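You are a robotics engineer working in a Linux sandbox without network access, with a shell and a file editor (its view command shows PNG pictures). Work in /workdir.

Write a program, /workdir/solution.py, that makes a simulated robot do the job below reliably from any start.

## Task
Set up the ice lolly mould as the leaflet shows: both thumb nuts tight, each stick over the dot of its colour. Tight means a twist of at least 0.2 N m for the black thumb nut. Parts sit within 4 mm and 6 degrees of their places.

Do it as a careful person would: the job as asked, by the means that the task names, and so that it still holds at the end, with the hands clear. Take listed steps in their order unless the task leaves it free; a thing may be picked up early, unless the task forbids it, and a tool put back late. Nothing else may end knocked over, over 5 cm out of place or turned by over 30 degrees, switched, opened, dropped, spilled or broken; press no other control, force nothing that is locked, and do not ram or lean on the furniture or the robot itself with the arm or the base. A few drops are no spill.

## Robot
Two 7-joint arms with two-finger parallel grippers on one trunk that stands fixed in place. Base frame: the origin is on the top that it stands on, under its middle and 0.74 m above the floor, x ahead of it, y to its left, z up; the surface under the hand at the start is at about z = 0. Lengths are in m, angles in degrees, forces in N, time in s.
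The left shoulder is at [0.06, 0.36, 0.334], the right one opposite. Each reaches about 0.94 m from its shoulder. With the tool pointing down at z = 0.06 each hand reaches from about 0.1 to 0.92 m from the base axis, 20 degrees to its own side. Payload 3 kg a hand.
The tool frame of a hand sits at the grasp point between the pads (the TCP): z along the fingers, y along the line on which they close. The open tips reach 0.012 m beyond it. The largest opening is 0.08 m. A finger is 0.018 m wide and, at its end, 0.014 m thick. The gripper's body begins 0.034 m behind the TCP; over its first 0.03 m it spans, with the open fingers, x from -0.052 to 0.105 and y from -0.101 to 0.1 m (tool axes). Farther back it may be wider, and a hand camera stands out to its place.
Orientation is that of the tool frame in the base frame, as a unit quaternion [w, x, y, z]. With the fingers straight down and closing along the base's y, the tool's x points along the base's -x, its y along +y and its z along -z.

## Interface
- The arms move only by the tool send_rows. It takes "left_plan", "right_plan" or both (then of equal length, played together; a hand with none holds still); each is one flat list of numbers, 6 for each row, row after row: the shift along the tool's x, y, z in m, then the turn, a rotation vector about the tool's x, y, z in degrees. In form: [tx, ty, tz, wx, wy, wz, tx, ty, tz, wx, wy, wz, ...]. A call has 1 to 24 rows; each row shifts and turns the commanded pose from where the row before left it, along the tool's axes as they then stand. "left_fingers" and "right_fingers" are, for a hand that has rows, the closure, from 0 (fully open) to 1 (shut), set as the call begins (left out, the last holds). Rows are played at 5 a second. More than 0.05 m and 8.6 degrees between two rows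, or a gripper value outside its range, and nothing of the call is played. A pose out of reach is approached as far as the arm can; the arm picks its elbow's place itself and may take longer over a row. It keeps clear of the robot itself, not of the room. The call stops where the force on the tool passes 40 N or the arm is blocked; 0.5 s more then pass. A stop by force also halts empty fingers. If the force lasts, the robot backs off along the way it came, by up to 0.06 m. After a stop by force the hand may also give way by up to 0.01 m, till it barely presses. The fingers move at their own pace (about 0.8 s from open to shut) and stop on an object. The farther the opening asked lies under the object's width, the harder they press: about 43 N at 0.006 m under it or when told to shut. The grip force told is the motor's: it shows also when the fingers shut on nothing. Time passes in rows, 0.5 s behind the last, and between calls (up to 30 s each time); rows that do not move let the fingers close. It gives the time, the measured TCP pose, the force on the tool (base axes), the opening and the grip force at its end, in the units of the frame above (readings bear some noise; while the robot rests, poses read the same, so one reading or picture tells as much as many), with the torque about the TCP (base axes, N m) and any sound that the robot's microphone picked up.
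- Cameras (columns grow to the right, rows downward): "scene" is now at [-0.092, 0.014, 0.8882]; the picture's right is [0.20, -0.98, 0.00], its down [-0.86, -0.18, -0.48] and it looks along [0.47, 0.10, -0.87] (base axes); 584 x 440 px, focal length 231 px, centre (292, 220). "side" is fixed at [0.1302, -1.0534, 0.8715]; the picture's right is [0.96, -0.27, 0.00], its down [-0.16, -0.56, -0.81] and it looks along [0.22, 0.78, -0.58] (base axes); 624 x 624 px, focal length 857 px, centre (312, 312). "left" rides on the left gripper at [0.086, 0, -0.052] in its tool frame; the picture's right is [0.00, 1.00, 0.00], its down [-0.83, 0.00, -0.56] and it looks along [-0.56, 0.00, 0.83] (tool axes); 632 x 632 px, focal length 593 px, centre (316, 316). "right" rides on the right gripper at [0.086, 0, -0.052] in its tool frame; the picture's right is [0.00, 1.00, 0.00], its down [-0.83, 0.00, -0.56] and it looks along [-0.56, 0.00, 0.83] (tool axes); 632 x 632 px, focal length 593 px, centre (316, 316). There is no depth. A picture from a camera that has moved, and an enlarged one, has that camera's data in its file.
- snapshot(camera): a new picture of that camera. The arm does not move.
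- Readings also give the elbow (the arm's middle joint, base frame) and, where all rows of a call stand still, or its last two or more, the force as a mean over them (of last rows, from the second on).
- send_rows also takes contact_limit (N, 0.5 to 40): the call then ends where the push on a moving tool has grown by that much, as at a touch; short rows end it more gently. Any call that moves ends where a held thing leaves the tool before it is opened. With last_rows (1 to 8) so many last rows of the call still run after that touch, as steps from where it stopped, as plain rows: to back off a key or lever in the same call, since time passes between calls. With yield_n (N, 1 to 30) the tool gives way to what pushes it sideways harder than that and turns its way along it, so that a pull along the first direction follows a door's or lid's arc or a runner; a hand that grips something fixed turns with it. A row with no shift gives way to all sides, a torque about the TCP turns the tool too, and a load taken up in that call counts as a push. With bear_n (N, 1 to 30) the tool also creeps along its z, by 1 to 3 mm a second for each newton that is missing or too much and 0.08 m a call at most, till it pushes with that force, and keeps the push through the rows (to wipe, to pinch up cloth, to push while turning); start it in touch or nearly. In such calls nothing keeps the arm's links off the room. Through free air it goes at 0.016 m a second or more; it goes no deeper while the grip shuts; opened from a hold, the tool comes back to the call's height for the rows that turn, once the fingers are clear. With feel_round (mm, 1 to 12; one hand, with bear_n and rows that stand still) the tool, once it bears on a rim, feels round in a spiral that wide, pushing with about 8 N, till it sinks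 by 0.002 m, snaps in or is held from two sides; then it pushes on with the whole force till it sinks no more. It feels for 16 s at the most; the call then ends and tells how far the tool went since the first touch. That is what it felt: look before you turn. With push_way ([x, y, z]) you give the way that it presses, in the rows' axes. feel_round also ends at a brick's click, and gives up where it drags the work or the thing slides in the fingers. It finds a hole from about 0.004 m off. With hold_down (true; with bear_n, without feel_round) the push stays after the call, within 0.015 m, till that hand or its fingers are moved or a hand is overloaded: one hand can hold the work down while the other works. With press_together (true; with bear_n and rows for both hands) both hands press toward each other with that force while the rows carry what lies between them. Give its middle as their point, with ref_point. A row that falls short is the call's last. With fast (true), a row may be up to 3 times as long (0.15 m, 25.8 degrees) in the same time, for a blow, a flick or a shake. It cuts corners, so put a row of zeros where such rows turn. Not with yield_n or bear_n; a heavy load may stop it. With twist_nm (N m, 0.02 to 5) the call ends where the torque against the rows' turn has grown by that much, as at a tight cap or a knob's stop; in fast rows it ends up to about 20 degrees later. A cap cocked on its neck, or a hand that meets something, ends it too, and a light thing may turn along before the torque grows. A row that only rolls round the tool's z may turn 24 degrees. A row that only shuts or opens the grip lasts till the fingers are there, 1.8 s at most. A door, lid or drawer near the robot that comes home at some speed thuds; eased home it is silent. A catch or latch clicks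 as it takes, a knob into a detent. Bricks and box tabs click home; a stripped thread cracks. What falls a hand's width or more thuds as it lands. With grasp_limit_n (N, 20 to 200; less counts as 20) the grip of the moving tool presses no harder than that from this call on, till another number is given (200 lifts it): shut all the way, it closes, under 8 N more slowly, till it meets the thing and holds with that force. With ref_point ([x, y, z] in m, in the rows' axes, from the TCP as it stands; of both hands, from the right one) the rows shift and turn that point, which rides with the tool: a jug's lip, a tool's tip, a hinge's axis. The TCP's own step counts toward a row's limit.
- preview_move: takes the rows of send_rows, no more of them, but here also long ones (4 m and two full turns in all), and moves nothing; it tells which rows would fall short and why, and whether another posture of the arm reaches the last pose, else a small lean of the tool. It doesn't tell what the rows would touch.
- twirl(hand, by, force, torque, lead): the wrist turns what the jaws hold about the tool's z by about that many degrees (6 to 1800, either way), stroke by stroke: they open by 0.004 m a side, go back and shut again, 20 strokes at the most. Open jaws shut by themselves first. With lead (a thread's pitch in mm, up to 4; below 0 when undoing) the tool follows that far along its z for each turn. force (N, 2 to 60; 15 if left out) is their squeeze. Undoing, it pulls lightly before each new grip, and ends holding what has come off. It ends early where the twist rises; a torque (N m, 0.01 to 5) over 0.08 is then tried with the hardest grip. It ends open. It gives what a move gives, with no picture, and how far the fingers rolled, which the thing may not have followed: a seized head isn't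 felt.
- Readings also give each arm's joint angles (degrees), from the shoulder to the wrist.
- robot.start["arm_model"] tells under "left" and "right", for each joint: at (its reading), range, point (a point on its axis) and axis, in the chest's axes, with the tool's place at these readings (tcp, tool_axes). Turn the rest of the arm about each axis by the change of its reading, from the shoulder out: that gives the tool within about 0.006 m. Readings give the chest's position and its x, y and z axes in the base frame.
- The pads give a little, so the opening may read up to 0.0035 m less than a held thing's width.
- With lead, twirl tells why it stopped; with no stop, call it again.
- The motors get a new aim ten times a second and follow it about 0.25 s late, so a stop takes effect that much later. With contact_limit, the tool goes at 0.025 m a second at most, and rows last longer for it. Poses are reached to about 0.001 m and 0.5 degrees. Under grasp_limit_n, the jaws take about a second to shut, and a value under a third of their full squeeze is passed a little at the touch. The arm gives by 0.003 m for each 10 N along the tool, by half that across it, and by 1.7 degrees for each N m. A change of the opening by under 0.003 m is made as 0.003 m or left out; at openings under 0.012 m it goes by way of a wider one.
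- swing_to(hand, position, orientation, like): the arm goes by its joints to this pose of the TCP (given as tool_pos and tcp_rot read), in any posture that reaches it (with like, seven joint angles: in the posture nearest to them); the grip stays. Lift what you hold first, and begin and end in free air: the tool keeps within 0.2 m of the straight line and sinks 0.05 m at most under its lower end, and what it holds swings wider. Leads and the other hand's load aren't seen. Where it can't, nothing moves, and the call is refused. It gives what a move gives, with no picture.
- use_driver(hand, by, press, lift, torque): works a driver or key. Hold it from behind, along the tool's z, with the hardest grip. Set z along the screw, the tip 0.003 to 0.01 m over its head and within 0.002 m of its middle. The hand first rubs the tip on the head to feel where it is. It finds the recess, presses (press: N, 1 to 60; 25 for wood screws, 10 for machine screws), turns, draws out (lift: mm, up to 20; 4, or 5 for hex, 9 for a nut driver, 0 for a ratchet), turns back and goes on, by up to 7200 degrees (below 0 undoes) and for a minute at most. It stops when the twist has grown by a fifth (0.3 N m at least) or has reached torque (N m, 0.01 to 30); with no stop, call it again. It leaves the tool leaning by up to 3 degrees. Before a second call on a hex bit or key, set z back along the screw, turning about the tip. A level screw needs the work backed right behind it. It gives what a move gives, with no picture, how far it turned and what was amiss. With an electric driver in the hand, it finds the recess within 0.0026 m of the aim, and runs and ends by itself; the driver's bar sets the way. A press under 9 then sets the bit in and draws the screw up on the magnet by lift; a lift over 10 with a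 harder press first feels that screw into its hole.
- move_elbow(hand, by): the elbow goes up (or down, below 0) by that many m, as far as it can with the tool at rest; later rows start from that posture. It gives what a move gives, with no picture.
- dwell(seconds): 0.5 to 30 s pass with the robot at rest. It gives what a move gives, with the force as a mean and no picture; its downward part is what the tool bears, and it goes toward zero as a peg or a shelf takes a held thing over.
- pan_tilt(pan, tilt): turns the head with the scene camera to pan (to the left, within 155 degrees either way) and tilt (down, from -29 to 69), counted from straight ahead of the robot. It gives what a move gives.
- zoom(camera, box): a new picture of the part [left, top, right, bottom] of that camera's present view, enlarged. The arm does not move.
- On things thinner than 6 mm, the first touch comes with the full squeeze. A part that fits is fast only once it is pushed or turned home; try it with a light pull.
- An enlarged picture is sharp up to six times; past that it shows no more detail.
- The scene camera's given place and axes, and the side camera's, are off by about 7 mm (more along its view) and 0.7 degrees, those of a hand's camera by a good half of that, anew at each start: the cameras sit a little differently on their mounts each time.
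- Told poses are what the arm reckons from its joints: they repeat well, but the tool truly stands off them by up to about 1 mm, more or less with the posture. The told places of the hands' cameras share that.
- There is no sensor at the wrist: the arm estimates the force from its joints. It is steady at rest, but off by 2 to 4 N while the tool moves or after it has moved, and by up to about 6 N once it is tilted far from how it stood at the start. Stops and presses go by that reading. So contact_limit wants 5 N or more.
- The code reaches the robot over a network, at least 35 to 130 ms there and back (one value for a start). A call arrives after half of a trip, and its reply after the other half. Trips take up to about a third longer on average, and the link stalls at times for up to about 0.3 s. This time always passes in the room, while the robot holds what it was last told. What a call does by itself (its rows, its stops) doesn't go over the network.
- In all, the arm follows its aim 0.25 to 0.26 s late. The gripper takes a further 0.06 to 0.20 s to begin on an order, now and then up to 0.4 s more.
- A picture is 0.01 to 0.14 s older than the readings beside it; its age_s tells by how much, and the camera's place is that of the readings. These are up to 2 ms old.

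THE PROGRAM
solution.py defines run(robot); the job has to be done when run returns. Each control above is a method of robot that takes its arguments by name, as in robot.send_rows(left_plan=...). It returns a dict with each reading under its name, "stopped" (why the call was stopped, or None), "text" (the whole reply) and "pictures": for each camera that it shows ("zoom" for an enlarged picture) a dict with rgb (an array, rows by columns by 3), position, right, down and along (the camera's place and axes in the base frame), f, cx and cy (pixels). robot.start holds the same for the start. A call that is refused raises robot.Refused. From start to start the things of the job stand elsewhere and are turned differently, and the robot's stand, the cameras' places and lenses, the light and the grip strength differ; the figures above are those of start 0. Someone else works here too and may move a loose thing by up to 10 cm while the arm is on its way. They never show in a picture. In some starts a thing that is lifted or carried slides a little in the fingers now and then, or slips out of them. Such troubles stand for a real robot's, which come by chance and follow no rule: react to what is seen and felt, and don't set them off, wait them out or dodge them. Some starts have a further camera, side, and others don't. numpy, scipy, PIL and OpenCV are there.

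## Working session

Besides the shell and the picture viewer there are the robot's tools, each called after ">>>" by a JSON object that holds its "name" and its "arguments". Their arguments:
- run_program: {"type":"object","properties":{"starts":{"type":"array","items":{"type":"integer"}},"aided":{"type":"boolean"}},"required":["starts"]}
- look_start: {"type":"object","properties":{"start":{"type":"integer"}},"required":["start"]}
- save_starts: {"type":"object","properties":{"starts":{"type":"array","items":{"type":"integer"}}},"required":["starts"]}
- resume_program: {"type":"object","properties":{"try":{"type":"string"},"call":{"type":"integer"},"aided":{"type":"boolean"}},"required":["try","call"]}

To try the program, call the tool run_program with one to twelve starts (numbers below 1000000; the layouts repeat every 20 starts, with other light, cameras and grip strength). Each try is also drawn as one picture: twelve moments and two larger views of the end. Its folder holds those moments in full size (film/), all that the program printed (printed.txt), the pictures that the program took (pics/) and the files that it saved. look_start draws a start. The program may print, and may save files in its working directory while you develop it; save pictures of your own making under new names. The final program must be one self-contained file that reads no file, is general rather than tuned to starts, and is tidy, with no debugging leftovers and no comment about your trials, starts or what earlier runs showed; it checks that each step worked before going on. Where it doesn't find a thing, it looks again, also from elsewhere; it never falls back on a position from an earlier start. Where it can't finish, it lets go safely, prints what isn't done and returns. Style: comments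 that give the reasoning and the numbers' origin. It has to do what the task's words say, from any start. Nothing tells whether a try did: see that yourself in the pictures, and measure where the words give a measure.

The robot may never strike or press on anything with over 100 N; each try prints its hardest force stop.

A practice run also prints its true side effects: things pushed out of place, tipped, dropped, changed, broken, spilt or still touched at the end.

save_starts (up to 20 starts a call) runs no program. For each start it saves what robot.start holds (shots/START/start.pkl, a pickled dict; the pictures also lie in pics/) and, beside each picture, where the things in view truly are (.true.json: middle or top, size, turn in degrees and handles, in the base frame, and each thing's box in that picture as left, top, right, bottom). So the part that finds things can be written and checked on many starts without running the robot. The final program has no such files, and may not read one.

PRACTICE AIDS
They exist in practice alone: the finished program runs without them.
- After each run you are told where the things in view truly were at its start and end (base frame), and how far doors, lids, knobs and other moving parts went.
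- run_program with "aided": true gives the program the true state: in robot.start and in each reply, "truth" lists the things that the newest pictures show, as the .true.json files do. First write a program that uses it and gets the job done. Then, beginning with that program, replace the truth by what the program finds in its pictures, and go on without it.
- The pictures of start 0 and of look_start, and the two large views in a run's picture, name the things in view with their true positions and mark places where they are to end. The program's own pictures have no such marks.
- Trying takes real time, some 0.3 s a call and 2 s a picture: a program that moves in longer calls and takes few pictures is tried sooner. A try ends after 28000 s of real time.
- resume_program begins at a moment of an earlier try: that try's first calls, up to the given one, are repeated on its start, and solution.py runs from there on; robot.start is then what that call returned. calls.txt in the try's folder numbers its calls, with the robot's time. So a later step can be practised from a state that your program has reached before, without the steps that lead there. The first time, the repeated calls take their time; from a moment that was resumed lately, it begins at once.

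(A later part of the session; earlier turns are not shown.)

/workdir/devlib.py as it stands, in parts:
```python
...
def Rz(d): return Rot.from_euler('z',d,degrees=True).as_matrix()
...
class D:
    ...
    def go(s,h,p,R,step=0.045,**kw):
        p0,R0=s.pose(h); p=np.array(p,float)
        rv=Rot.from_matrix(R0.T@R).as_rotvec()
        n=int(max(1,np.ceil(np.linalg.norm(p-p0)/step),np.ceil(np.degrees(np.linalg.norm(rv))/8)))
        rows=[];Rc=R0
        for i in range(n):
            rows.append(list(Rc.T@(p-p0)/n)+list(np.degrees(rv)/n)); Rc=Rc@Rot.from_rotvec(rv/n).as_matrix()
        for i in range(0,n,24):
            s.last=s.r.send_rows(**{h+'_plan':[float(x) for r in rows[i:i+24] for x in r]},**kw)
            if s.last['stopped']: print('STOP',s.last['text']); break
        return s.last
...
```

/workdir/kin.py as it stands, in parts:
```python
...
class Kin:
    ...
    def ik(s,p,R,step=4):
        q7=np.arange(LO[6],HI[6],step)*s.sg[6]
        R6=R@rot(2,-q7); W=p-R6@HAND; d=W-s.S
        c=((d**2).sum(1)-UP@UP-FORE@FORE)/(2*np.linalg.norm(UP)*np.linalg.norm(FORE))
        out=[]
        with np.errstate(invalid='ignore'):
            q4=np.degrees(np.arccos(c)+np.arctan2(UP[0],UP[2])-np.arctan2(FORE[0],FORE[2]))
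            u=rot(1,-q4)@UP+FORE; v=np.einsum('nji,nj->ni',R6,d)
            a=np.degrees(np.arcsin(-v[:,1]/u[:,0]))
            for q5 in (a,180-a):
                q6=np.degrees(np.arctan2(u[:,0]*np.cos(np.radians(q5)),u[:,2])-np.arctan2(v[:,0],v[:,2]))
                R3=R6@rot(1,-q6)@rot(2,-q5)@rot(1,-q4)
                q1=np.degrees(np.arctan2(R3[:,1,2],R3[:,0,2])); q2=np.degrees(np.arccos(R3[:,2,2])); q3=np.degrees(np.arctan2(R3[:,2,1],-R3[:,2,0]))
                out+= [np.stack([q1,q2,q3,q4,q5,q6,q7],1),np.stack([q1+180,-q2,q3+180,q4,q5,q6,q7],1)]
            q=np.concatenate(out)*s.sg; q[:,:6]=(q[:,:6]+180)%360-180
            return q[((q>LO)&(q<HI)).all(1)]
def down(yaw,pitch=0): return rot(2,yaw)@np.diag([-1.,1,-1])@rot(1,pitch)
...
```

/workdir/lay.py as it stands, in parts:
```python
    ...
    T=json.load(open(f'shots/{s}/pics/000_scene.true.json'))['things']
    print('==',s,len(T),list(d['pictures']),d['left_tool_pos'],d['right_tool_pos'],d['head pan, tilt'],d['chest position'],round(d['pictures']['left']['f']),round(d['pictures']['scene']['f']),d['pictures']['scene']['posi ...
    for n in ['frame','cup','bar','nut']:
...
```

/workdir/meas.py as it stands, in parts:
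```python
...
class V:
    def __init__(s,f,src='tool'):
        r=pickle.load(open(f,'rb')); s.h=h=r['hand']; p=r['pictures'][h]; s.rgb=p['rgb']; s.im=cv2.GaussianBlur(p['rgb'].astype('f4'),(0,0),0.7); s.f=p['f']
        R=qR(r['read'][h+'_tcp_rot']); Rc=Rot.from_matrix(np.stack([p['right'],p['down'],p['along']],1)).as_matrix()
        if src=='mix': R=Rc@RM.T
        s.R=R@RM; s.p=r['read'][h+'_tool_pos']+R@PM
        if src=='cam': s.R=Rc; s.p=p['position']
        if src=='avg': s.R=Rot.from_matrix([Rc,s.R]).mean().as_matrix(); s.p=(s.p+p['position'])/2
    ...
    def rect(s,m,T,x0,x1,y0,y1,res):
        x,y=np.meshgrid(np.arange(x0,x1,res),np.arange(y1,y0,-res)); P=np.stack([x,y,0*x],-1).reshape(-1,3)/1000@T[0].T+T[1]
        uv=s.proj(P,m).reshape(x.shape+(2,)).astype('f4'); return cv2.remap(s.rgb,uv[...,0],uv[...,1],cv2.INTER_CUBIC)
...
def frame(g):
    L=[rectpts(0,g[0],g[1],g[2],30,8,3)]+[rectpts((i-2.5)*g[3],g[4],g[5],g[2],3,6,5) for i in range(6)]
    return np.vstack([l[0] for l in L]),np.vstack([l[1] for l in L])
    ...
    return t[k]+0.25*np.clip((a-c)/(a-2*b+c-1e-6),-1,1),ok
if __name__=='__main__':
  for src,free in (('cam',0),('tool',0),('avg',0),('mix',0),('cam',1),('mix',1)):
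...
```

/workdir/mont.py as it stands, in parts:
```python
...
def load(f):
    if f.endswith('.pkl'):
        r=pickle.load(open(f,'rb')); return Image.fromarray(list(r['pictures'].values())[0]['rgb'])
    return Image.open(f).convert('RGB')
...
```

```bash
cd /workdir
cat > m2.py <<'E'
from meas import *
x=np.load('cal7_mix0.npy')
def G(n):
    v=V(glob.glob(f'runs/006_start7/snap{n:03d}*')[0],'mix'); v.m=x[9:17] if v.h=='left' else x[17:25]; return v
def R(n,Rm,o,x0,x1,y0,y1,res,g=10):
    v=G(n); im=v.rect(v.m,(Rm,np.array(o)),x0,x1,y0,y1,res).copy()
    for a in range(int(np.ceil(x0/g))*g,int(x1),g):
        u=int(round((a-x0)/res)); im[::6,u]=[255,0,0]; cv2.putText(im,str(a),(u,10),0,0.35,(255,0,0))
    for a in range(int(np.ceil(y0/g+0.01))*g,int(y1),g):
        u=int(round((y1-a)/res)); im[u,::6]=[255,0,0]; cv2.putText(im,str(a),(0,u),0,0.35,(255,0,0))
    return im
def EL(yaw): return Rz(yaw)@np.array([[1,0,0],[0,0,1],[0,-1,0.]]).T
def show(rows,f='v/a.png'):
    W=max(sum(i.shape[1] for i in r) for r in rows); H=sum(max(i.shape[0] for i in r) for r in rows); M=np.zeros((H,W,3),'u1'); y=0
    for r in rows:
        u=0
        for i in r: M[y:y+i.shape[0],u:u+i.shape[1]]=i; u+=i.shape[1]
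        y+=max(i.shape[0] for i in r)
    cv2.imwrite(f,M[...,::-1])
if __name__=='__main__':
    for n in range(37,46): v=G(n); print(n,v.p,v.R[:,2])
    F=[0.2968,0.0001,0]
    show([[R(43,Rz(1),[0.352,-0.391,0.038],-30,145,-20,20,0.15),R(17,Rz(0),[0.265,-0.222,0.035],-20,20,-20,20,0.15,5),R(20,Rz(-54),[0.468,0.522,0.082],-30,30,-20,20,0.15,5)],
      [R(44,Rz(-89),[0.352,-0.391,0.02],-230,50,-160,160,0.45,20),R(37,EL(1),[0.371,-0.3315,0],-20,20,10,115,0.15,5),R(39,EL(91),[0.458,-0.267,0],-20,20,0,115,0.16,5),R(20,EL(-54),np.array([0.468,0.522,0])-Rz(36)@[0.012,0,0],-32,32,-5,100,0.15,5),R(14,EL(-93.35),F,105,150,50,125,0.15,5)],
      [R(9,EL(-93.35),np.array(F)+Rz(-93.35)@[0,-0.04,0],-145,145,30,85,0.2)]])
E
python3 m2.py
```

```text
37 [ 0.41 -0.42  0.24] [-0.    0.56 -0.83]
38 [ 0.5  -0.39  0.24] [-0.4   0.4  -0.83]
39 [ 0.53 -0.3   0.24] [-0.56  0.   -0.83]
40 [ 0.32 -0.21  0.24] [ 0.4  -0.4  -0.83]
41 [ 0.41 -0.18  0.24] [-0.   -0.57 -0.82]
42 [ 0.32 -0.39  0.28] [ 0.33  0.   -0.94]
43 [ 0.4  -0.47  0.28] [ 0.    0.33 -0.94]
44 [ 0.29 -0.3   0.43] [ 0.16  0.   -0.99]
45 [ 0.35 -0.36  0.44] [ 0.    0.16 -0.99]
```

View /workdir/v/a.png

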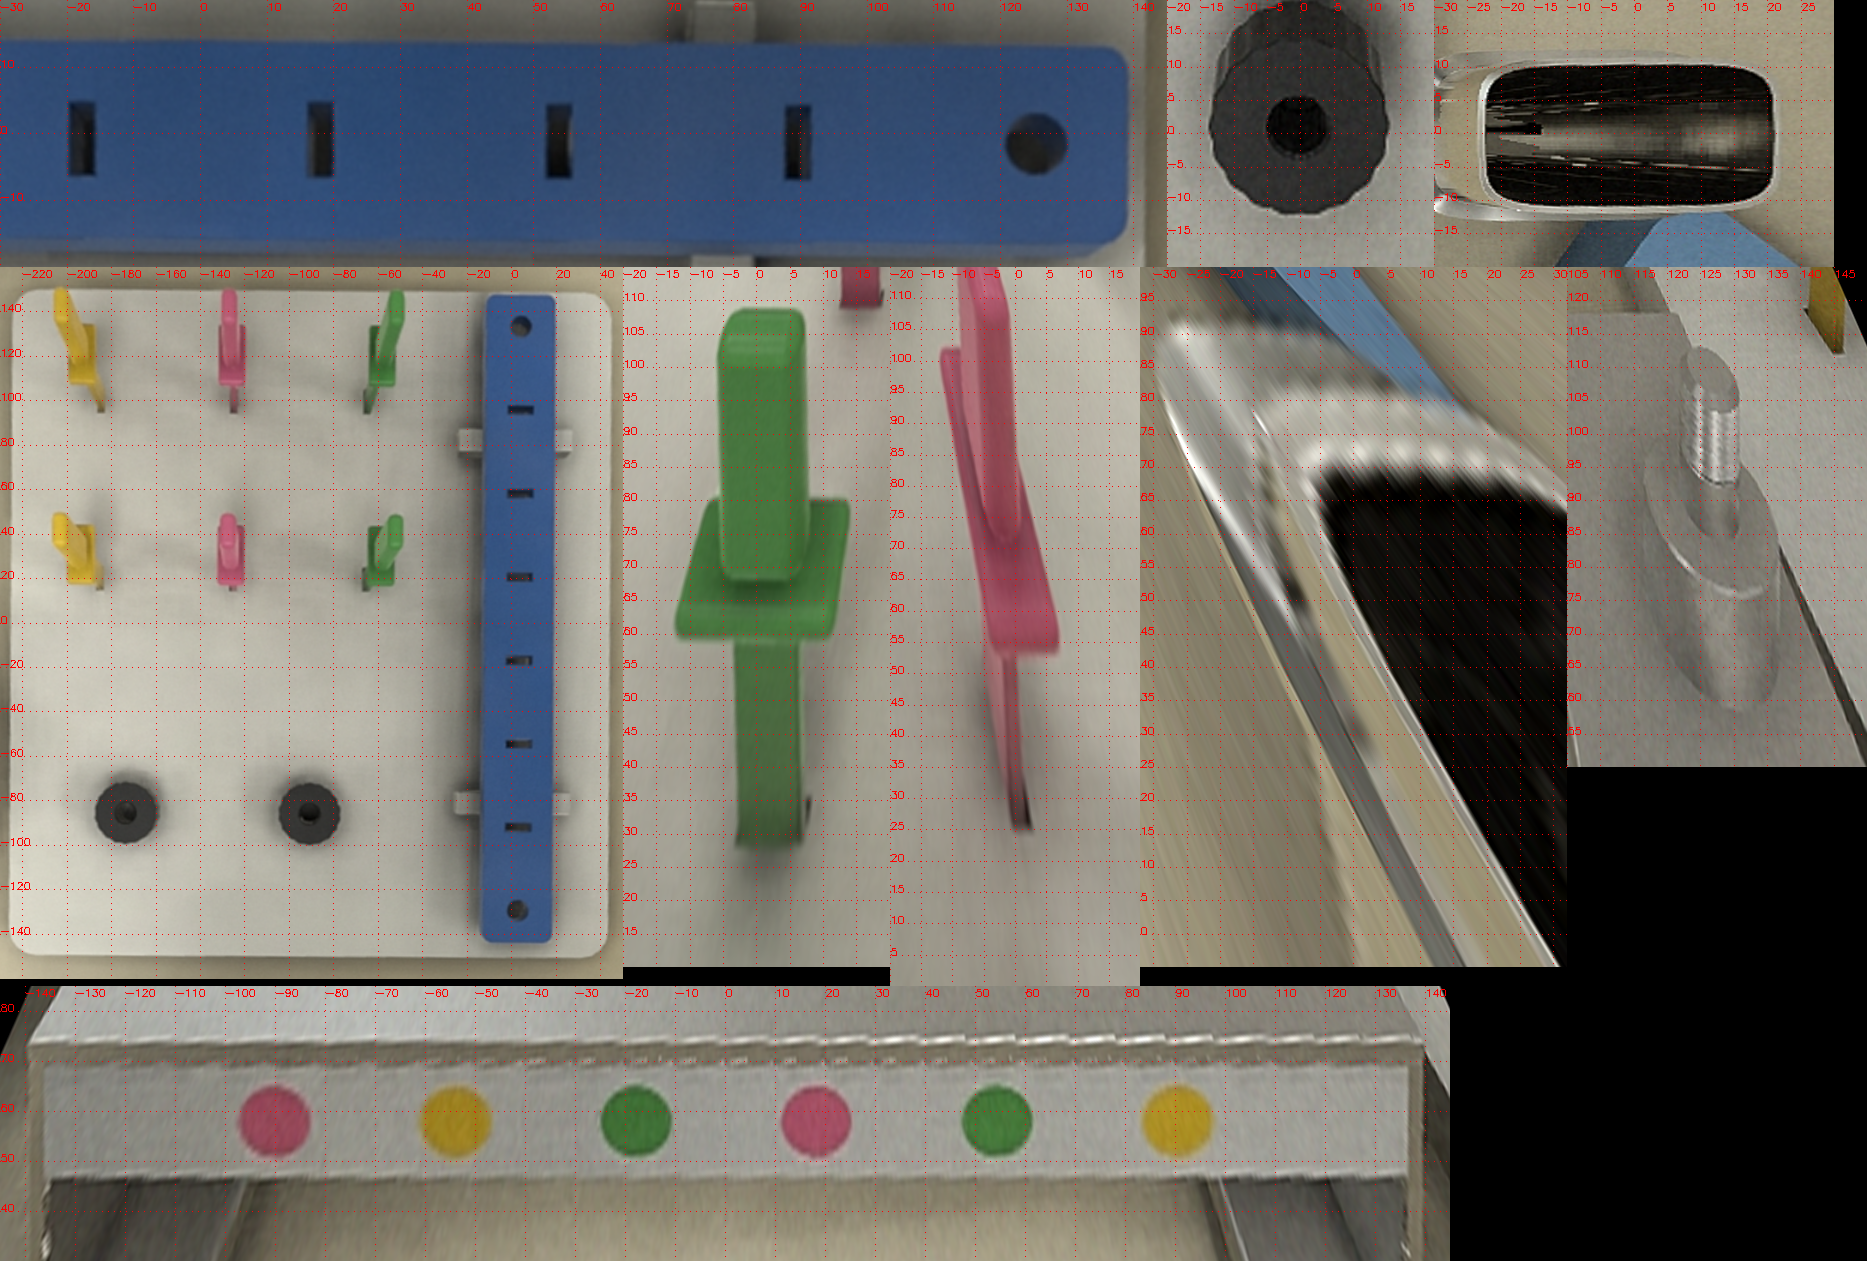

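```bash
cd /workdir; mkdir -p src; cat > build.sh <<'E'
#!/bin/bash
cd /workdir; cat src/p*.py > main.py; python3 -m py_compile main.py
E
chmod +x build.sh
cat > src/p1_parts.py <<'E'
"""Set up the ice lolly mould: cups, guide bar, thumb nuts, then the sticks.

There is no depth picture, so every thing is located by fitting the edges of its
known shape to the pictures.  The fits are under a millimetre wide, less than the
error of the arm and of the cameras' mounts; a part is therefore measured in the
hand, in the same picture as the place where it goes, before it is lowered.
Lengths are in m, angles in degrees, poses are 4 x 4 matrices in the base frame.
"""
import itertools

import cv2
import numpy as np
from numpy.linalg import inv, norm
from scipy.spatial.transform import Rotation


# ---------------------------------------------------------------- geometry

def turn(axis, degrees):
    """Rotation matrices about axis 0, 1 or 2, one for each angle given."""
    a = np.radians(np.asarray(degrees, float))
    i, j = (axis + 1) % 3, (axis + 2) % 3
    R = np.zeros(a.shape + (3, 3))
    R[..., axis, axis] = 1
    R[..., i, i] = R[..., j, j] = np.cos(a)
    R[..., j, i], R[..., i, j] = np.sin(a), -np.sin(a)
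    return R


def rigid(R, p):
    T = np.eye(4)
    T[:3, :3], T[:3, 3] = R, p
    return T


def pose(x=0.0, y=0.0, z=0.0, yaw=0.0, pitch=0.0, roll=0.0):
    return rigid(turn(2, yaw) @ turn(1, pitch) @ turn(0, roll), (x, y, z))


def nudge(six):
    """The pose for a shift and a rotation vector."""
    return rigid(Rotation.from_rotvec(six[3:], degrees=True).as_matrix(), six[:3])


def rotvec(T):
    return Rotation.from_matrix(T[:3, :3]).as_rotvec(degrees=True)


def raised(T, dz):
    return pose(z=dz) @ T


def apply(T, points):
    return np.asarray(points) @ T[:3, :3].T + T[:3, 3]


def apart(A, B):
    """Distance and angle between two poses."""
    return norm(A[:3, 3] - B[:3, 3]), norm(rotvec(inv(A) @ B))


def near(A, B, distance, angle):
    d, a = apart(A, B)
    return d <= distance and a <= angle


def tilt(T):
    return np.degrees(np.arccos(np.clip(T[2, 2], -1, 1)))


def unit(v):
    return v / (norm(v, axis=-1, keepdims=True) + 1e-12)


def ring(hx, hy, corner, z, x=0.0, y=0.0):
    """A level rectangle with round corners, anticlockwise; hx and hy are half sizes."""
    points = []
    for quarter, (sx, sy) in enumerate([(1, 1), (-1, 1), (-1, -1), (1, -1)]):
        for a in np.radians(90 * quarter + np.linspace(0, 90, 6)):
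            points.append((x + sx * (hx - corner) + corner * np.cos(a),
                           y + sy * (hy - corner) + corner * np.sin(a), z))
    return np.array(points)


def prism(hx, hy, corner, bottom, top, x=0.0, y=0.0, bevel=0.0):
    """The corners of an upright convex solid."""
    levels = [(0, bottom + bevel), (0, top - bevel)]
    if bevel:
        levels += [(bevel, bottom), (bevel, top)]
    return np.vstack([ring(hx - less, hy - less, max(corner - less, 0), z, x, y)
                      for less, z in levels])


def along(loop, spacing):
    """Evenly spaced points on a closed polygon, and its direction at each."""
    steps = np.roll(loop, -1, 0) - loop
    ends = np.cumsum(norm(steps, axis=1))
    count = max(12, int(ends[-1] / spacing))
    at = (np.arange(count) + 0.5) / count * ends[-1]
    side = np.searchsorted(ends, at)
    way = unit(steps[side])
    return loop[side] + steps[side] - way * (ends[side] - at)[:, None], way


def skin(solid, spacing):
    """Points all over the box around a solid, for the checks of clearance."""
    low, high = solid.min(0), solid.max(0)
    axes = [np.linspace(a, b, int(np.ceil((b - a) / spacing)) + 1) for a, b in zip(low, high)]
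    grid = np.stack(np.meshgrid(*axes), -1).reshape(-1, 3)
    return grid[(np.isclose(grid, low) | np.isclose(grid, high)).any(1)]


# ---------------------------------------------------------------- the things
# All sizes are those of the product, measured in calibrated close pictures.

class Shape:
    """A kind of thing.

    key: the picture channel (see View.key) in which it stands out.
    solids: convex pieces; with outlined, their silhouette counts as an edge.
    rims: further edges, on faces that look up.  Seen from above, a rim has the
    high side of the key on its left, so holes run clockwise.
    """

    def __init__(self, name, key, solids, rims=(), outlined=True, spacing=0.008):
        self.name, self.key, self.solids = name, key, solids
        self.rims, self.outlined = rims, outlined
        self.corners = np.vstack(solids)
        self.skin = np.vstack([skin(solid, spacing) for solid in solids])
        self.depth = -self.corners[:, 2].min()      # from the origin down to its foot


class Thing:
    def __init__(self, shape, where):
        self.shape, self.pose = shape, where
        self.seat = None        # index of its pocket, stud or slot, once it is there

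    def solids(self):
        return [apply(self.pose, solid) for solid in self.shape.solids]


PLACES = 0.036 * (np.arange(6) - 2.5)       # pockets, slots and dots along the frame
STUDS = (-0.126, 0.126)
DECK_Z, RIM_Z, BAR_Z, STUD_Z = 0.072, 0.091, 0.099, 0.111      # tops, over the table
DOT_Y, DOT_Z = 0.040, 0.057
BOARD_Z = 0.020                             # thickness of the tray and the cup holder
COLOURS = ("pink", "yellow", "green")       # in the leaflet's order, steps 5 to 7

# Origin on the table under its middle, x along its length.
FRAME = Shape(
    "frame", "any",
    [prism(0.14, 0.04, 0, 0, DECK_Z)]
    + [prism(0.009, 0.009, 0.009, DECK_Z, RIM_Z, x) for x in STUDS]
    + [prism(0.004, 0.004, 0.004, RIM_Z, STUD_Z, x) for x in STUDS]
    + [prism(0.016, 0.06, 0, 0, 0.005, x) for x in (-0.124, 0.124)],
    [ring(0.1399, 0.0399, 0, DECK_Z)]
    + [ring(0.0124, 0.0233, 0.004, DECK_Z, x)[::-1] for x in PLACES],
    outlined=False, spacing=0.01)

# The parts have their origin in the middle of their top.
CUP_SOLIDS = [prism(0.0115, 0.0225, 0.008, -0.016, 0),
              prism(0.0145, 0.0255, 0.009, -0.019, -0.016),
              np.vstack([ring(0.0115, 0.0225, 0.008, -0.019), ring(0.008, 0.018, 0.006, -0.082)])]
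CUP_MOUTH = ring(0.0104, 0.0214, 0.007, 0)
CUP = Shape("cup", "dark", CUP_SOLIDS, [CUP_MOUTH], outlined=False)
BAR = Shape(
    "guide bar", "blue", [prism(0.14, 0.015, 0.004, -0.008, 0)],
    [ring(0.002, 0.0056, 0, 0, x)[::-1] for x in PLACES]
    + [ring(0.0045, 0.0045, 0.0045, 0, x)[::-1] for x in STUDS])
NUT = Shape("thumb nut", "dark", [prism(0.0132, 0.0132, 0.0132, -0.015, 0)])
HANDLE = 0.042              # from a stick's top to the underside of its collar
STICKS = {colour: Shape(colour + " stick", colour,
                        [prism(0.003, 0.007, 0.002, -0.040, 0, bevel=0.001),
                         prism(0.0055, 0.012, 0.001, -HANDLE, -0.038, bevel=0.0005),
                         prism(0.0012, 0.005, 0.0005, -0.102, -0.040)])
          for colour in COLOURS}

TRAY = Shape("tray", "any", [prism(0.135, 0.15, 0.012, -BOARD_Z, 0)],
             [ring(0.135, 0.15, 0.012, 0)], outlined=False, spacing=0.012)
TRAY_SLOTS = list(itertools.product((-0.095, -0.035, 0.025), (0.02, 0.10)))
HOLDER = Shape("cup holder", "blue", [prism(0.135, 0.15, 0.012, -BOARD_Z, 0)], spacing=0.012)

# A board that leans back, as a stair of thin slabs; origin under its front edge.
LEAFLET = Shape(
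    "leaflet", "any",
    [np.array([(x, y, z) for y in (-0.21, 0.21) for z in (0.265 * t, 0.265 * (t + 0.1))
               for x in (z * 0.193 / 0.265, 0.2)]) for t in np.arange(10) / 10],
    [np.array([(0, 0.21, 0.003), (0, -0.21, 0.003), (0.19, -0.21, 0.265), (0.19, 0.21, 0.265)])],
    outlined=False, spacing=0.03)


E
cat > src/p2_vision.py <<'E'
# ---------------------------------------------------------------- seeing

# Each key is high on its own colour and about zero or less on grey and on the others.
KEYS = {"dark": lambda r, g, b: -(r + g + b) / 3,
        "pink": lambda r, g, b: r - g,
        "yellow": lambda r, g, b: np.minimum(r, g) - b,
        "green": lambda r, g, b: g - np.maximum(r, b),
        "blue": lambda r, g, b: b - r}
# The share of a pixel's brightness that the key reaches on that colour, taken half
# way between the part itself and the beige table under a colour cast.
PURITY = {"pink": 0.38, "yellow": 0.45, "green": 0.2, "blue": 0.25}
# A step of the key (of 255) that is surely an edge and not grain.  Bare steel on
# the table ("any": all three colours, either way round) is the faintest.
STEP = {"any": 8, "dark": 20, "pink": 15, "yellow": 15, "green": 10, "blue": 10}


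def pick(image, uv):
    """Bilinear samples of an image at a 2-d array of pixel positions."""
    uv = uv.astype(np.float32)
    values = cv2.remap(image, uv[..., 0], uv[..., 1], cv2.INTER_LINEAR,
                       borderMode=cv2.BORDER_REPLICATE)
    return values.reshape(uv.shape[:2] + (-1,))


def within(uv, polygon, margin=0.0):
    """Which pixels lie in an anticlockwise convex polygon grown by the margin."""
    way = unit(np.roll(polygon, -1, 0) - polygon)
    inward = way[:, ::-1] * (1, -1)
    return (uv @ inward.T - (polygon * inward).sum(1) >= -margin).all(-1)


class View:
    """A picture, with the camera's pose; for a hand camera also the hand's state."""

    def __init__(self, picture, arm=None):
        self.rgb = cv2.GaussianBlur(np.asarray(picture["rgb"], np.float32), (0, 0), 0.7)
        self.f = picture["f"]
        self.centre = np.array([picture["cx"], picture["cy"]]) - 0.5     # to array indices
        self.size = np.array(self.rgb.shape[1::-1])
        axes = np.stack([picture["right"], picture["down"], picture["along"]], 1)
        self.told = rigid(Rotation.from_matrix(axes).as_matrix(), picture["position"])
        self.arm, self.keys, self.fingers = arm, {"any": self.rgb}, []
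        if arm:
            # The picture's axes have a digit more than the tool's quaternion.
            self.tool = rigid((self.told @ inv(MOUNT))[:3, :3], arm.tool[:3, 3])
            self.fingers = [apply(self.tool, solid) for solid in finger_solids(arm.gap)]

    @property
    def camera(self):
        return self.tool @ self.arm.mount if self.arm else self.told

    def key(self, name):
        if name not in self.keys:
            self.keys[name] = KEYS[name](*cv2.split(self.rgb))
        return self.keys[name]

    def project(self, points):
        c = apply(inv(self.camera), points)
        return self.centre + self.f * c[..., :2] / np.maximum(c[..., 2:], 0.005)

    def shows(self, uv):
        return ((uv > 3) & (uv < self.size - 4)).all(-1)

    def hull(self, points):
        """Indices of the points on the silhouette, anticlockwise as seen."""
        rays = apply(inv(self.camera), points)
        ahead = unit(unit(rays).mean(0))       # a plane that has them all in front
        right = unit(np.cross((0, 1, 0), ahead))
        flat = rays @ np.stack([right, np.cross(ahead, right)], 1) / (rays @ ahead)[:, None]
        return cv2.convexHull(flat.astype(np.float32), clockwise=True, returnPoints=False)[:, 0]

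    def covered(self, points, solids, margin):
        """Which points are in line with one of the solids, grown by margin pixels."""
        eye = self.camera[:3, 3]
        rays = unit(points - eye)
        hit = np.zeros(points.shape[:-1], bool)
        for solid in solids:
            cone = solid[self.hull(solid)] - eye
            walls = unit(np.cross(np.roll(cone, -1, 0), cone))
            hit |= (rays @ walls.T > -margin / self.f).all(-1)
        return hit

    def colours(self, points):
        """The colours at those of the points that the picture shows."""
        uv = self.project(points)
        seen = self.shows(uv) & ~self.covered(points, self.fingers, 3)
        return pick(self.rgb, uv[None])[0][seen]

    def share(self, points, colour):
        """The share of all the points that are seen to have this colour."""
        rgb = self.colours(points)
        return np.sum(KEYS[colour](*rgb.T) > PURITY[colour] * (rgb.max(1) + 10)) / len(points)

    def edges(self, shape, where, blockers=()):
        """Points (in the thing's own frame) and directions of the edges on show."""
        eye = apply(inv(where), self.camera[:3, 3])
        spacing = 5 * norm(eye) / self.f        # about five pixels
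        found = [along(rim, spacing) for rim in shape.rims if eye[2] > rim[0, 2]]
        solids = [apply(where, solid) for solid in shape.solids] if shape.outlined else []
        for i, solid in enumerate(solids):
            points, ways = along(shape.solids[i][self.hull(solid)], spacing)
            free = ~self.covered(apply(where, points), solids[:i] + solids[i + 1:], 2)
            found.append((points[free], ways[free]))
        if not found:
            return np.zeros((2, 0, 3))
        points, ways = map(np.vstack, zip(*found))
        world = apply(where, points)
        seen = self.shows(self.project(world)) & ~self.covered(world, [*self.fingers, *blockers], 4)
        return points[seen], ways[seen]

    def normals(self, where, points, ways):
        """Pixel positions of edge points, and the directions to their high side."""
        uv = self.project(apply(where, points))
        way = unit(self.project(apply(where, points + 1e-4 * ways)) - uv)
        return uv, way[:, ::-1] * (1, -1)

    def steps(self, key, uv, normals, reach):
        """The key's step over two pixels, at each half pixel across each edge."""
        at = np.arange(-reach - 1.5, reach + 1.6, 0.5)
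        profile = pick(self.key(key), uv[:, None] + normals[:, None] * at[:, None])
        step = profile[:, 4:] - profile[:, :-4]
        return at[2:-2], norm(step, axis=2) if key == "any" else step[..., 0]

    def snap(self, key, uv, normals, reach):
        """How far across each edge the picture has it, and whether it has one."""
        at, step = self.steps(key, uv, normals, reach)
        before, here, after = step[:, :-2], step[:, 1:-1], step[:, 2:]
        peaks = (here >= before) & (here > after) & (here > STEP[key])
        # Nearness counts for more than strength: highlights run beside many edges.
        merit = peaks * np.sqrt(np.abs(here)) * np.exp(-(at[1:-1] / reach) ** 2)
        best = np.arange(len(uv)), merit.argmax(1)
        a, b, c = before[best], here[best], after[best]
        return at[1:-1][best[1]] + 0.25 * (a - c) / np.minimum(a - 2 * b + c, -1e-3), peaks[best]

    def slide(self, key, uv, normals, reach):
        """The shift of all the edges together that lays most of them on edges."""
        at, step = self.steps(key, uv, normals, 1.5 * reach)
        strength = np.tanh(step / (2 * STEP[key])).clip(0).astype(np.float32)
        strength = cv2.blur(cv2.dilate(strength, np.ones((1, 5))), (5, 1))
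        span = np.linspace(-reach, reach, 2 * int(min(reach, 20)) + 1)
        shifts = np.stack(np.meshgrid(span, span), -1).reshape(-1, 2)
        index = np.rint((shifts @ normals.T - at[0]) * 2).astype(int)
        merit = strength[np.arange(len(uv)), index].mean(1)
        return shifts[np.argmax(merit - 0.05 * norm(shifts, axis=1) / reach)]


def settle(shape, views, place, slack, reach, blockers=()):
    """Find the numbers for which place(numbers) lays the shape's edges on the pictures'.

    slack is how far each number may be expected to stray from zero, reach how many
    pixels the edges may be off.  Also returns the share of the edges that were found.
    """
    slack = np.asarray(slack, float)
    x = np.zeros(len(slack))
    for stage, span in enumerate((8, 6, 4, 3, 2, 2)):
        where, marks, wanted = place(x * slack), [], 0
        if stage in (0, 2):
            edges = [view.edges(shape, where, blockers) for view in views]
        for view, (points, ways) in zip(views, edges):
            if len(points) < 8:
                continue
            uv, normals = view.normals(where, points, ways)
            if stage == 0:
                uv = uv + view.slide(shape.key, uv, normals, reach)
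            across, seen = view.snap(shape.key, uv, normals, span)
            marks.append((view, points[seen], normals[seen], ((uv * normals).sum(1) + across)[seen]))
            wanted += len(points)
        if sum(len(mark[1]) for mark in marks) < 8:
            return place(0 * slack), 0.0

        def misses(x):
            where = place(x * slack)
            return np.concatenate([(view.project(apply(where, points)) * normals).sum(1) - aim
                                   for view, points, normals, aim in marks])

        for _ in range(3):
            miss = misses(x)
            J = np.stack([(misses(x + 1e-3 * e) - miss) / 1e-3 for e in np.eye(len(x))], 1)
            # Stray edges are weighted down.  Neighbouring points err alike, so a
            # picture counts as 100 readings of one pixel's error at the most.
            weight = min(1, 100 * len(marks) / len(miss)) / (1 + (3 * miss / span) ** 2)
            x -= np.linalg.solve(J.T * weight @ J + np.eye(len(x)), J.T * weight @ miss + x)
    return place(x * slack), np.sum(np.abs(misses(x)) < 1.5) / wanted


def fit(shape, guess, views, slack, reach=15, blockers=()):
    """The pose near the guess that fits the views; slack is along the thing's own axes."""
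    return settle(shape, views, lambda six: guess @ nudge(six), slack, reach, blockers)


def scan(view, shape, rest, yaws, count, blockers=(), around=None):
    """Search a picture for a thing that rests in the pose rest, shifted and turned.

    The picture is redrawn as a map at the thing's height, where its edges keep
    their size.  around: (x, y, half width) of the part to search, else the bench.
    Returns up to count poses, the likeliest first.
    """
    loops = [apply(rest, rim) for rim in shape.rims if rest[2, 2] > 0.5]
    hulls = [apply(rest, solid) for solid in shape.solids if shape.outlined]
    hulls = [h[cv2.convexHull(h[:, :2].astype(np.float32), returnPoints=False)[:, 0]] for h in hulls]
    extent = norm(np.vstack(loops + hulls)[:, :2], axis=1).max()
    cell = 0.001 if extent < 0.12 else 0.002
    marks = [along(loop, 3 * cell) for loop in loops]
    for i, hull in enumerate(hulls):
        points, ways = along(hull, 4 * cell)
        free = np.ones(len(points), bool)
        for other in hulls[:i] + hulls[i + 1:]:
            free &= ~within(points[:, :2], other[::-1, :2])
        marks.append((points[free], ways[free]))
    points, ways = map(np.vstack, zip(*marks))

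    low, high = np.array(BENCH)
    eye = view.camera[:3, 3]
    corners = (np.array([(0, 0), (0, 1), (1, 0), (1, 1)]) * view.size - view.centre) / view.f
    rays = np.c_[corners, np.ones(4)] @ view.camera[:3, :3].T
    if (rays[:, 2] < 0).all():
        foot = eye[:2] + rays[:, :2] * (rest[2, 3] - eye[2]) / rays[:, 2:]
        low, high = np.maximum(low, foot.min(0)), np.minimum(high, foot.max(0))
    if around is not None:
        low = np.maximum(low, np.array(around[:2]) - around[2])
        high = np.minimum(high, np.array(around[:2]) + around[2])
    nx, ny = ((high - low) / cell).astype(int)
    if min(nx, ny) < 1:
        return []
    pad = int(extent / cell) + 2
    gx, gy = np.meshgrid(np.arange(-pad, nx + pad), np.arange(-pad, ny + pad), indexing="ij")
    uv = view.project(np.stack([low[0] + cell * gx, low[1] + cell * gy, rest[2, 3] + 0 * gx], -1))
    valid = np.zeros(view.size[::-1], np.float32)
    valid[3:-3, 3:-3] = 1
    for solid in [*view.fingers, *blockers]:
        if apply(inv(view.camera), solid)[:, 2].min() > 0.01:
            cv2.fillConvexPoly(valid, view.project(solid[view.hull(solid)]).astype(np.int32), 0)
    valid = pick(valid, uv)[..., 0] > 0.99

    # One map of edge strength for each of 16 directions.  An edge that runs the
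    # wrong way counts against a match, so that print and clutter score nothing.
    slopes = np.stack(np.gradient(pick(view.key(shape.key), uv), axis=(0, 1)), -1)
    steepest = norm(slopes, axis=-1).argmax(-1)[..., None, None]
    slope = np.take_along_axis(slopes, steepest, 2)[:, :, 0]
    strength, facing = np.tanh(1.5 * norm(slope, axis=-1) / STEP[shape.key]) * valid, unit(slope)
    maps = []
    for a in np.arange(16) * np.pi / 8:
        c = facing @ np.float32([np.cos(a), np.sin(a)])
        c = np.abs(c) if shape.key == "any" else c.clip(0)
        maps.append(cv2.blur(cv2.dilate(strength * (1.3 * c ** 4 - 0.3), np.ones((2, 2))), (2, 2),
                             anchor=(0, 0)))
    best, best_yaw = np.zeros((2, nx, ny), np.float32)
    for yaw in yaws:
        cells = np.rint(points @ turn(2, yaw)[:2].T / cell).astype(int) + pad
        inward = np.degrees(np.arctan2(ways[:, 1], ways[:, 0])) + 90 + yaw
        total = np.zeros((nx, ny), np.float32)
        for (i, j), k in zip(cells, np.rint(inward / 22.5).astype(int) % 16):
            total += maps[k][i:i + nx, j:j + ny]
        best_yaw[total > best] = yaw
        best = np.maximum(best, total)
    found = []
    while len(found) < count and best.max() > 0.25 * len(points):
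        i, j = np.unravel_index(best.argmax(), best.shape)
        found.append(pose(low[0] + cell * i, low[1] + cell * j, 0, best_yaw[i, j]) @ rest)
        cv2.circle(best, (int(j), int(i)), int(0.018 / cell), 0, -1)
    return found


E
cat > src/p3_arm.py <<'E'
# ---------------------------------------------------------------- the arms

BENCH = ((-0.05, -0.9), (0.70, 0.9))    # from the arms' feet to the trunking on the wall
DOWN = pose(pitch=180)                  # the tool with its fingers straight down
# The hand camera as drawn: 0.0864 m out, 0.052 m back, leaning in by 34.2 degrees.
LEAN = 34.22
MOUNT = pose(0.0864, 0, -0.052, pitch=-LEAN) @ pose(yaw=90)
# Shoulder to elbow to wrist to TCP with all joints at zero, from arm_model's points.
UPPER_ARM, FOREARM = np.array([0.0825, 0, 0.316]), np.array([-0.0825, 0, 0.384])
WRIST = np.array([-0.088, 0, 0.207])
OPEN = 0.08


class Trouble(Exception):
    """A step did not work out; it may be tried again after a new look."""


def finger_solids(gap):
    """The fingers as the hand camera sees them, in the tool's frame."""
    return [np.array([(x, side * (gap / 2 + y), z) for x in (-0.0105, 0.0105)
                      for y, z in ((0, 0.013), (0.016, 0.013), (0, -0.034), (0.034, -0.034))])
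            for side in (-1, 1)]


def hand_boxes(gap):
    """Low and high corners of boxes around the hand, in the tool's frame."""
    g = gap / 2
    return np.array([
        ((-0.009, g, -0.010), (0.009, g + 0.015, 0.012)),           # finger tips
        ((-0.009, -g - 0.015, -0.010), (0.009, -g, 0.012)),
        ((-0.011, g, -0.034), (0.011, g + 0.026, -0.010)),          # finger roots
        ((-0.011, -g - 0.026, -0.034), (0.011, -g, -0.010)),
        ((-0.023, -0.102, -0.070), (0.023, 0.102, -0.034)),         # palm
        ((-0.032, -0.102, -0.100), (0.032, 0.102, -0.070)),
        ((-0.052, -0.025, -0.125), (0.118, 0.025, -0.042)),         # camera and its clamp
        ((-0.047, -0.095, -0.160), (0.047, 0.095, -0.100))])        # last link


def balls(a, b, radius):
    """Balls (x, y, z, radius) that fill a rod from a to b."""
    count = int(norm(np.subtract(b, a)) / 0.03) + 2
    return np.c_[np.linspace(a, b, count), np.full(count, radius)]


# The head's mast leans back from a bracket on a round foot between the arms.
MAST = np.vstack([balls((0, 0, 0.11), (-0.16, 0, 0.85), 0.025),
                  balls((-0.08, 0, 0.08), (0.04, 0, 0.08), 0.036),
                  balls((0, 0, 0.01), (0, 0, 0.04), 0.055)])


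class Arm:
    def __init__(self, robot, readings, side):
        self.robot, self.readings, self.side = robot, readings, side
        model = robot.start["arm_model"][side]
        self.shoulder = np.add(robot.start["chest position"], model["point"][0])
        self.low, self.high = np.array(model["range"], float).T
        self.out = 1 if side == "left" else -1
        # The left arm is the right one's mirror image: its rolling joints count backwards.
        self.signs = np.where(np.arange(7) % 2, 1, -self.out)
        self.mount = MOUNT
        self.aim = self.tool        # the commanded pose, from which rows count
        self.held = self.grasp = self.width = None      # grasp: the tool in held's frame
        # Out to its own side and high, where it hides nothing and hinders nothing.
        self.rest = self.signs * (60 * self.out, -20, 0, 125, 0, 75, 0)

    def read(self, name):
        return np.array(self.readings[f"{self.side}_{name}"], float)

    @property
    def tool(self):
        return rigid(Rotation.from_quat(np.roll(self.read("tcp_rot"), -1)).as_matrix(),
                     self.read("tool_pos"))

    @property
    def joints(self):
        return self.read("joint angles")

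    @property
    def gap(self):
        return float(self.read("finger_gap"))

    def forward(self, joints):
        """The tool's pose at these joint angles, and balls that fill the moving links."""
        q = joints * self.signs
        R = turn(2, q[0]) @ turn(1, q[1]) @ turn(2, q[2])
        elbow = self.shoulder + R @ UPPER_ARM
        R = R @ turn(1, q[3])
        wrist, elbow_axis = elbow + R @ FOREARM, R[:, 1]
        R = R @ turn(2, q[4]) @ turn(1, q[5])
        tool = rigid(R @ turn(2, q[6]), wrist + R @ WRIST)
        return tool, np.vstack([balls(elbow - 0.05 * elbow_axis, elbow + 0.05 * elbow_axis, 0.065),
                                balls(elbow, wrist, 0.07),
                                balls(wrist - 0.055 * R[:, 1], wrist + 0.055 * R[:, 1], 0.055),
                                balls(*apply(tool, [(0, 0, -0.17), (0, 0, -0.25)]), 0.05)])

    def postures(self, tool):
        """All joint angles that reach a pose, in closed form for each angle of joint 7."""
        q7 = np.arange(self.low[6], self.high[6], 1.5) * self.signs[6]
        R6 = tool[:3, :3] @ turn(2, -q7)
        span = tool[:3, 3] - R6 @ WRIST - self.shoulder
        with np.errstate(invalid="ignore"):
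            # The span from shoulder to wrist sets the elbow by the law of cosines.
            bend = np.arccos(((span ** 2).sum(1) - UPPER_ARM @ UPPER_ARM - FOREARM @ FOREARM)
                             / (2 * norm(UPPER_ARM) * norm(FOREARM)))
            q4 = np.degrees(bend + np.arctan2(*UPPER_ARM[::2]) - np.arctan2(*FOREARM[::2]))
            # Joints 5 and 6 turn that span as the hand sees it into the forearm's.
            u = turn(1, -q4) @ UPPER_ARM + FOREARM
            v = np.einsum("nji,nj->ni", R6, span)
            first = np.arcsin(-v[:, 1] / u[:, 0])
            found = []
            for q5 in (first, np.pi - first):
                q6 = np.arctan2(u[:, 0] * np.cos(q5), u[:, 2]) - np.arctan2(v[:, 0], v[:, 2])
                q5, q6 = np.degrees([q5, q6])
                R = R6 @ turn(1, -q6) @ turn(2, -q5) @ turn(1, -q4)
                q1, q2, q3 = np.degrees([np.arctan2(R[:, 1, 2], R[:, 0, 2]), np.arccos(R[:, 2, 2]),
                                         np.arctan2(R[:, 2, 1], -R[:, 2, 0])])
                found += [np.stack([q1, q2, q3, q4, q5, q6, q7], 1),
                          np.stack([q1 + 180, -q2, q3 + 180, q4, q5, q6, q7], 1)]
            q = np.vstack(found) * self.signs
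            q[:, :6] = (q[:, :6] + 180) % 360 - 180
        return q[np.isfinite(q).all(1)]

    def strain(self, q):
        """How awkward postures are: near a joint's end, stretched, or twisted."""
        room = np.minimum(q - self.low, self.high - q)
        room[..., 3] = np.minimum(room[..., 3], q[..., 3] - 30)     # straight at 27 degrees
        room[..., 5] = np.minimum(room[..., 5], q[..., 5] + 5)      # wrist singular at 0
        cost = (((16 - room).clip(0) / 8) ** 2).sum(-1)
        cost += (q[..., 2] / 70) ** 2 + (q[..., 4] / 110) ** 2
        return np.where(room.min(-1) > 5, cost, np.inf)

    def column(self):
        """Balls that fill the arm's foot and shoulder."""
        return balls(self.shoulder * (1, 1, 0), self.shoulder, 0.075)

    def body(self):
        """Balls that fill the whole arm as it stands."""
        axis = 0.07 * turn(2, self.joints[0] * self.signs[0])[:, 1]
        return np.vstack([self.column(), balls(self.shoulder - axis, self.shoulder + axis, 0.065),
                          balls(self.shoulder, self.read("elbow"), 0.07),
                          self.forward(self.joints)[1]])

    def call(self, control, **arguments):
        """Send a control and keep its readings.  Notices a part that has gone."""
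        try:
            reply = getattr(self.robot, control)(**arguments)
        except self.robot.Refused as refusal:
            raise Trouble(f"{control} was refused: {refusal}") from None
        self.readings.update(reply)
        if self.held and self.gap < 0.5 * self.width:
            self.aim = self.tool
            raise Trouble(f"the {self.held.shape.name} slipped out of the fingers")
        return reply

    def rows(self, start, end, count):
        """Equal rows along the straight line between two poses."""
        step = rotvec(inv(start) @ end) / count
        shift = (end[:3, 3] - start[:3, 3]) / count
        R, spin = start[:3, :3], Rotation.from_rotvec(step, degrees=True).as_matrix()
        rows = []
        for _ in range(count):
            rows += [*map(float, shift @ R), *map(float, step)]
            R = R @ spin
        return rows

    def can_go(self, *poses):
        """Whether the robot itself finds these straight moves in reach."""
        path = [self.aim, *poses]
        rows = sum((self.rows(a, b, 4) for a, b in zip(path, poses)), [])
        return "fall short" not in self.robot.preview_move(**{f"{self.side}_plan": rows})["text"]

    def line(self, goal, speed=0.15, touch=None):
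        """Go straight to a pose.  With touch (N), stop at a contact and return False."""
        distance, angle = apart(self.aim, goal)
        left = int(max(1, np.ceil(distance / (0.2 * speed)), np.ceil(angle / 7)))   # 0.2 s a row
        limit = {"contact_limit": touch} if touch else {}
        while left:
            start, count = self.aim, min(left, 24)
            rows = self.rows(start, goal, left)[:6 * count]
            reply = self.call("send_rows", **{f"{self.side}_plan": rows}, **limit)
            for row in np.reshape(rows, (-1, 6)):
                self.aim = self.aim @ nudge(row)
            left -= count
            if touch and reply["stopped"] and "as much as was asked" in reply["stopped"]:
                # The commanded pose stays on the line, as far along as the tool got.
                way = goal[:3, 3] - start[:3, 3]
                done = np.clip((self.tool - start)[:3, 3] @ way / (way @ way + 1e-12), 0, 1)
                self.aim = start @ nudge(done * np.array(self.rows(start, goal, 1)))
                return False
            if reply["stopped"] or not near(self.tool, self.aim, 0.008, 3):
                self.aim = self.tool
                raise Trouble(f"the {self.side} arm fell short: {reply['stopped']}")
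        return True

    def swing(self, joints):
        """Go by the joints to a posture."""
        goal = self.forward(joints)[0]
        quaternion = np.roll(Rotation.from_matrix(goal[:3, :3]).as_quat(), 1)
        reply = self.call("swing_to", hand=self.side, position=goal[:3, 3].tolist(),
                          orientation=quaternion.tolist(), like=[*map(float, joints)])
        self.aim = goal
        if reply["stopped"] or not near(self.tool, goal, 0.008, 3):
            self.aim = self.tool
            raise Trouble(f"the {self.side} arm fell short: {reply['stopped']}")

    def fingers(self, gap, force=200):
        """Drive the fingers to an opening; 200 N stands for no limit."""
        self.call("send_rows", grasp_limit_n=force,
                  **{f"{self.side}_plan": [0.0] * 6,
                     f"{self.side}_fingers": float(np.clip(1 - gap / OPEN, 0, 1))})

    def look(self):
        # A picture is older than its readings, so let the arm come to rest first.
        self.call("send_rows", **{f"{self.side}_plan": [0.0] * 6})
        return View(self.robot.snapshot(camera=self.side)["pictures"][self.side], self)


E
cat > src/p4_plan.py <<'E'
# ---------------------------------------------------------------- planning moves

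class Bench:
    """What stands where, and how the arms get about without touching it."""

    def __init__(self, robot):
        self.robot = robot
        readings = dict(robot.start)
        self.arms = [Arm(robot, readings, side) for side in ("left", "right")]
        self.things = []

    def other(self, arm):
        return self.arms[arm is self.arms[0]]

    def all(self, *shapes):
        return [thing for thing in self.things if thing.shape in shapes]

    def clutter(self, but=()):
        """Points on everything that the hand must not touch."""
        but = [*but, *(arm.held for arm in self.arms)]
        return np.vstack([np.zeros((0, 3))] + [apply(thing.pose, thing.shape.skin)
                                               for thing in self.things if thing not in but])

    def hand_room(self, tool, gap, clutter):
        """The hand's least distance from things, table, wall and the robot's columns."""
        boxes = hand_boxes(gap)
        corners = apply(tool, [c for box in boxes for c in itertools.product(*box.T)])
        # The controller wants about 0.01 m between the robot's own links.
        fixed = np.vstack([MAST] + [arm.column() for arm in self.arms]) + (0, 0, 0, 0.01)
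        close = ((clutter > corners.min(0) - 0.03) & (clutter < corners.max(0) + 0.03)).all(1)
        spots = np.vstack([fixed, np.c_[clutter[close], np.zeros(close.sum())]])
        p = apply(inv(tool), spots[:, :3])[:, None]
        outside = np.maximum(boxes[:, 0] - p, p - boxes[:, 1]).clip(0)
        return min((norm(outside, axis=2) - spots[:, 3:]).min(), corners[:, 2].min(),
                   BENCH[1][0] - corners[:, 0].max(), 0.03)

    def link_room(self, arm, joints, clutter):
        """The same for the arm's links, with the other arm at rest."""
        links = arm.forward(joints)[1]
        high = clutter[clutter[:, 2] > links[:, 2].min() - 0.12]
        spots = np.vstack([MAST, self.other(arm).column() + (0, 0, 0, 0.04),    # with its shoulder
                           np.c_[high, np.zeros(len(high))]])
        gaps = norm(links[:, None, :3] - spots[:, :3], axis=2) - links[:, 3:] - spots[:, 3]
        return min(gaps.min(), (links[:, 2] - links[:, 3]).min(),
                   BENCH[1][0] - (links[:, 0] + links[:, 3]).max())

    def reach(self, arm, poses, gap, clutter):
        """The cost of going straight through these poses, and the posture to begin in."""
        room = min(self.hand_room(tool, gap, clutter) for tool in poses)
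        if room < 0.0004:
            return np.inf, None
        chain, cost = [], None
        for tool in poses:
            q = arm.postures(tool)
            strain = arm.strain(q)
            q, strain = q[strain < 8], strain[strain < 8]
            if not len(q):
                return np.inf, None
            if chain:       # the arm takes the nearest posture; a jump means there is none
                jumps = np.abs(chain[-1][:, None] - q).max(2)
                q, strain = q[jumps.argmin(1)], strain[jumps.argmin(1)]
                strain = np.maximum(cost, strain + ((jumps.min(1) - 25).clip(0) / 10) ** 2)
            chain.append(q)
            cost = strain
        best = np.inf, None
        for i in np.argsort(cost)[::2]:
            if cost[i] > min(best[0] - 0.1, 8):
                break
            links = min(self.link_room(arm, q[i], clutter) for q in (chain[0], chain[-1]))
            total = cost[i] + (max(0, 0.04 - links) / 0.02) ** 2
            if links > 0.005 and total < best[0]:
                best = total, chain[0][i]
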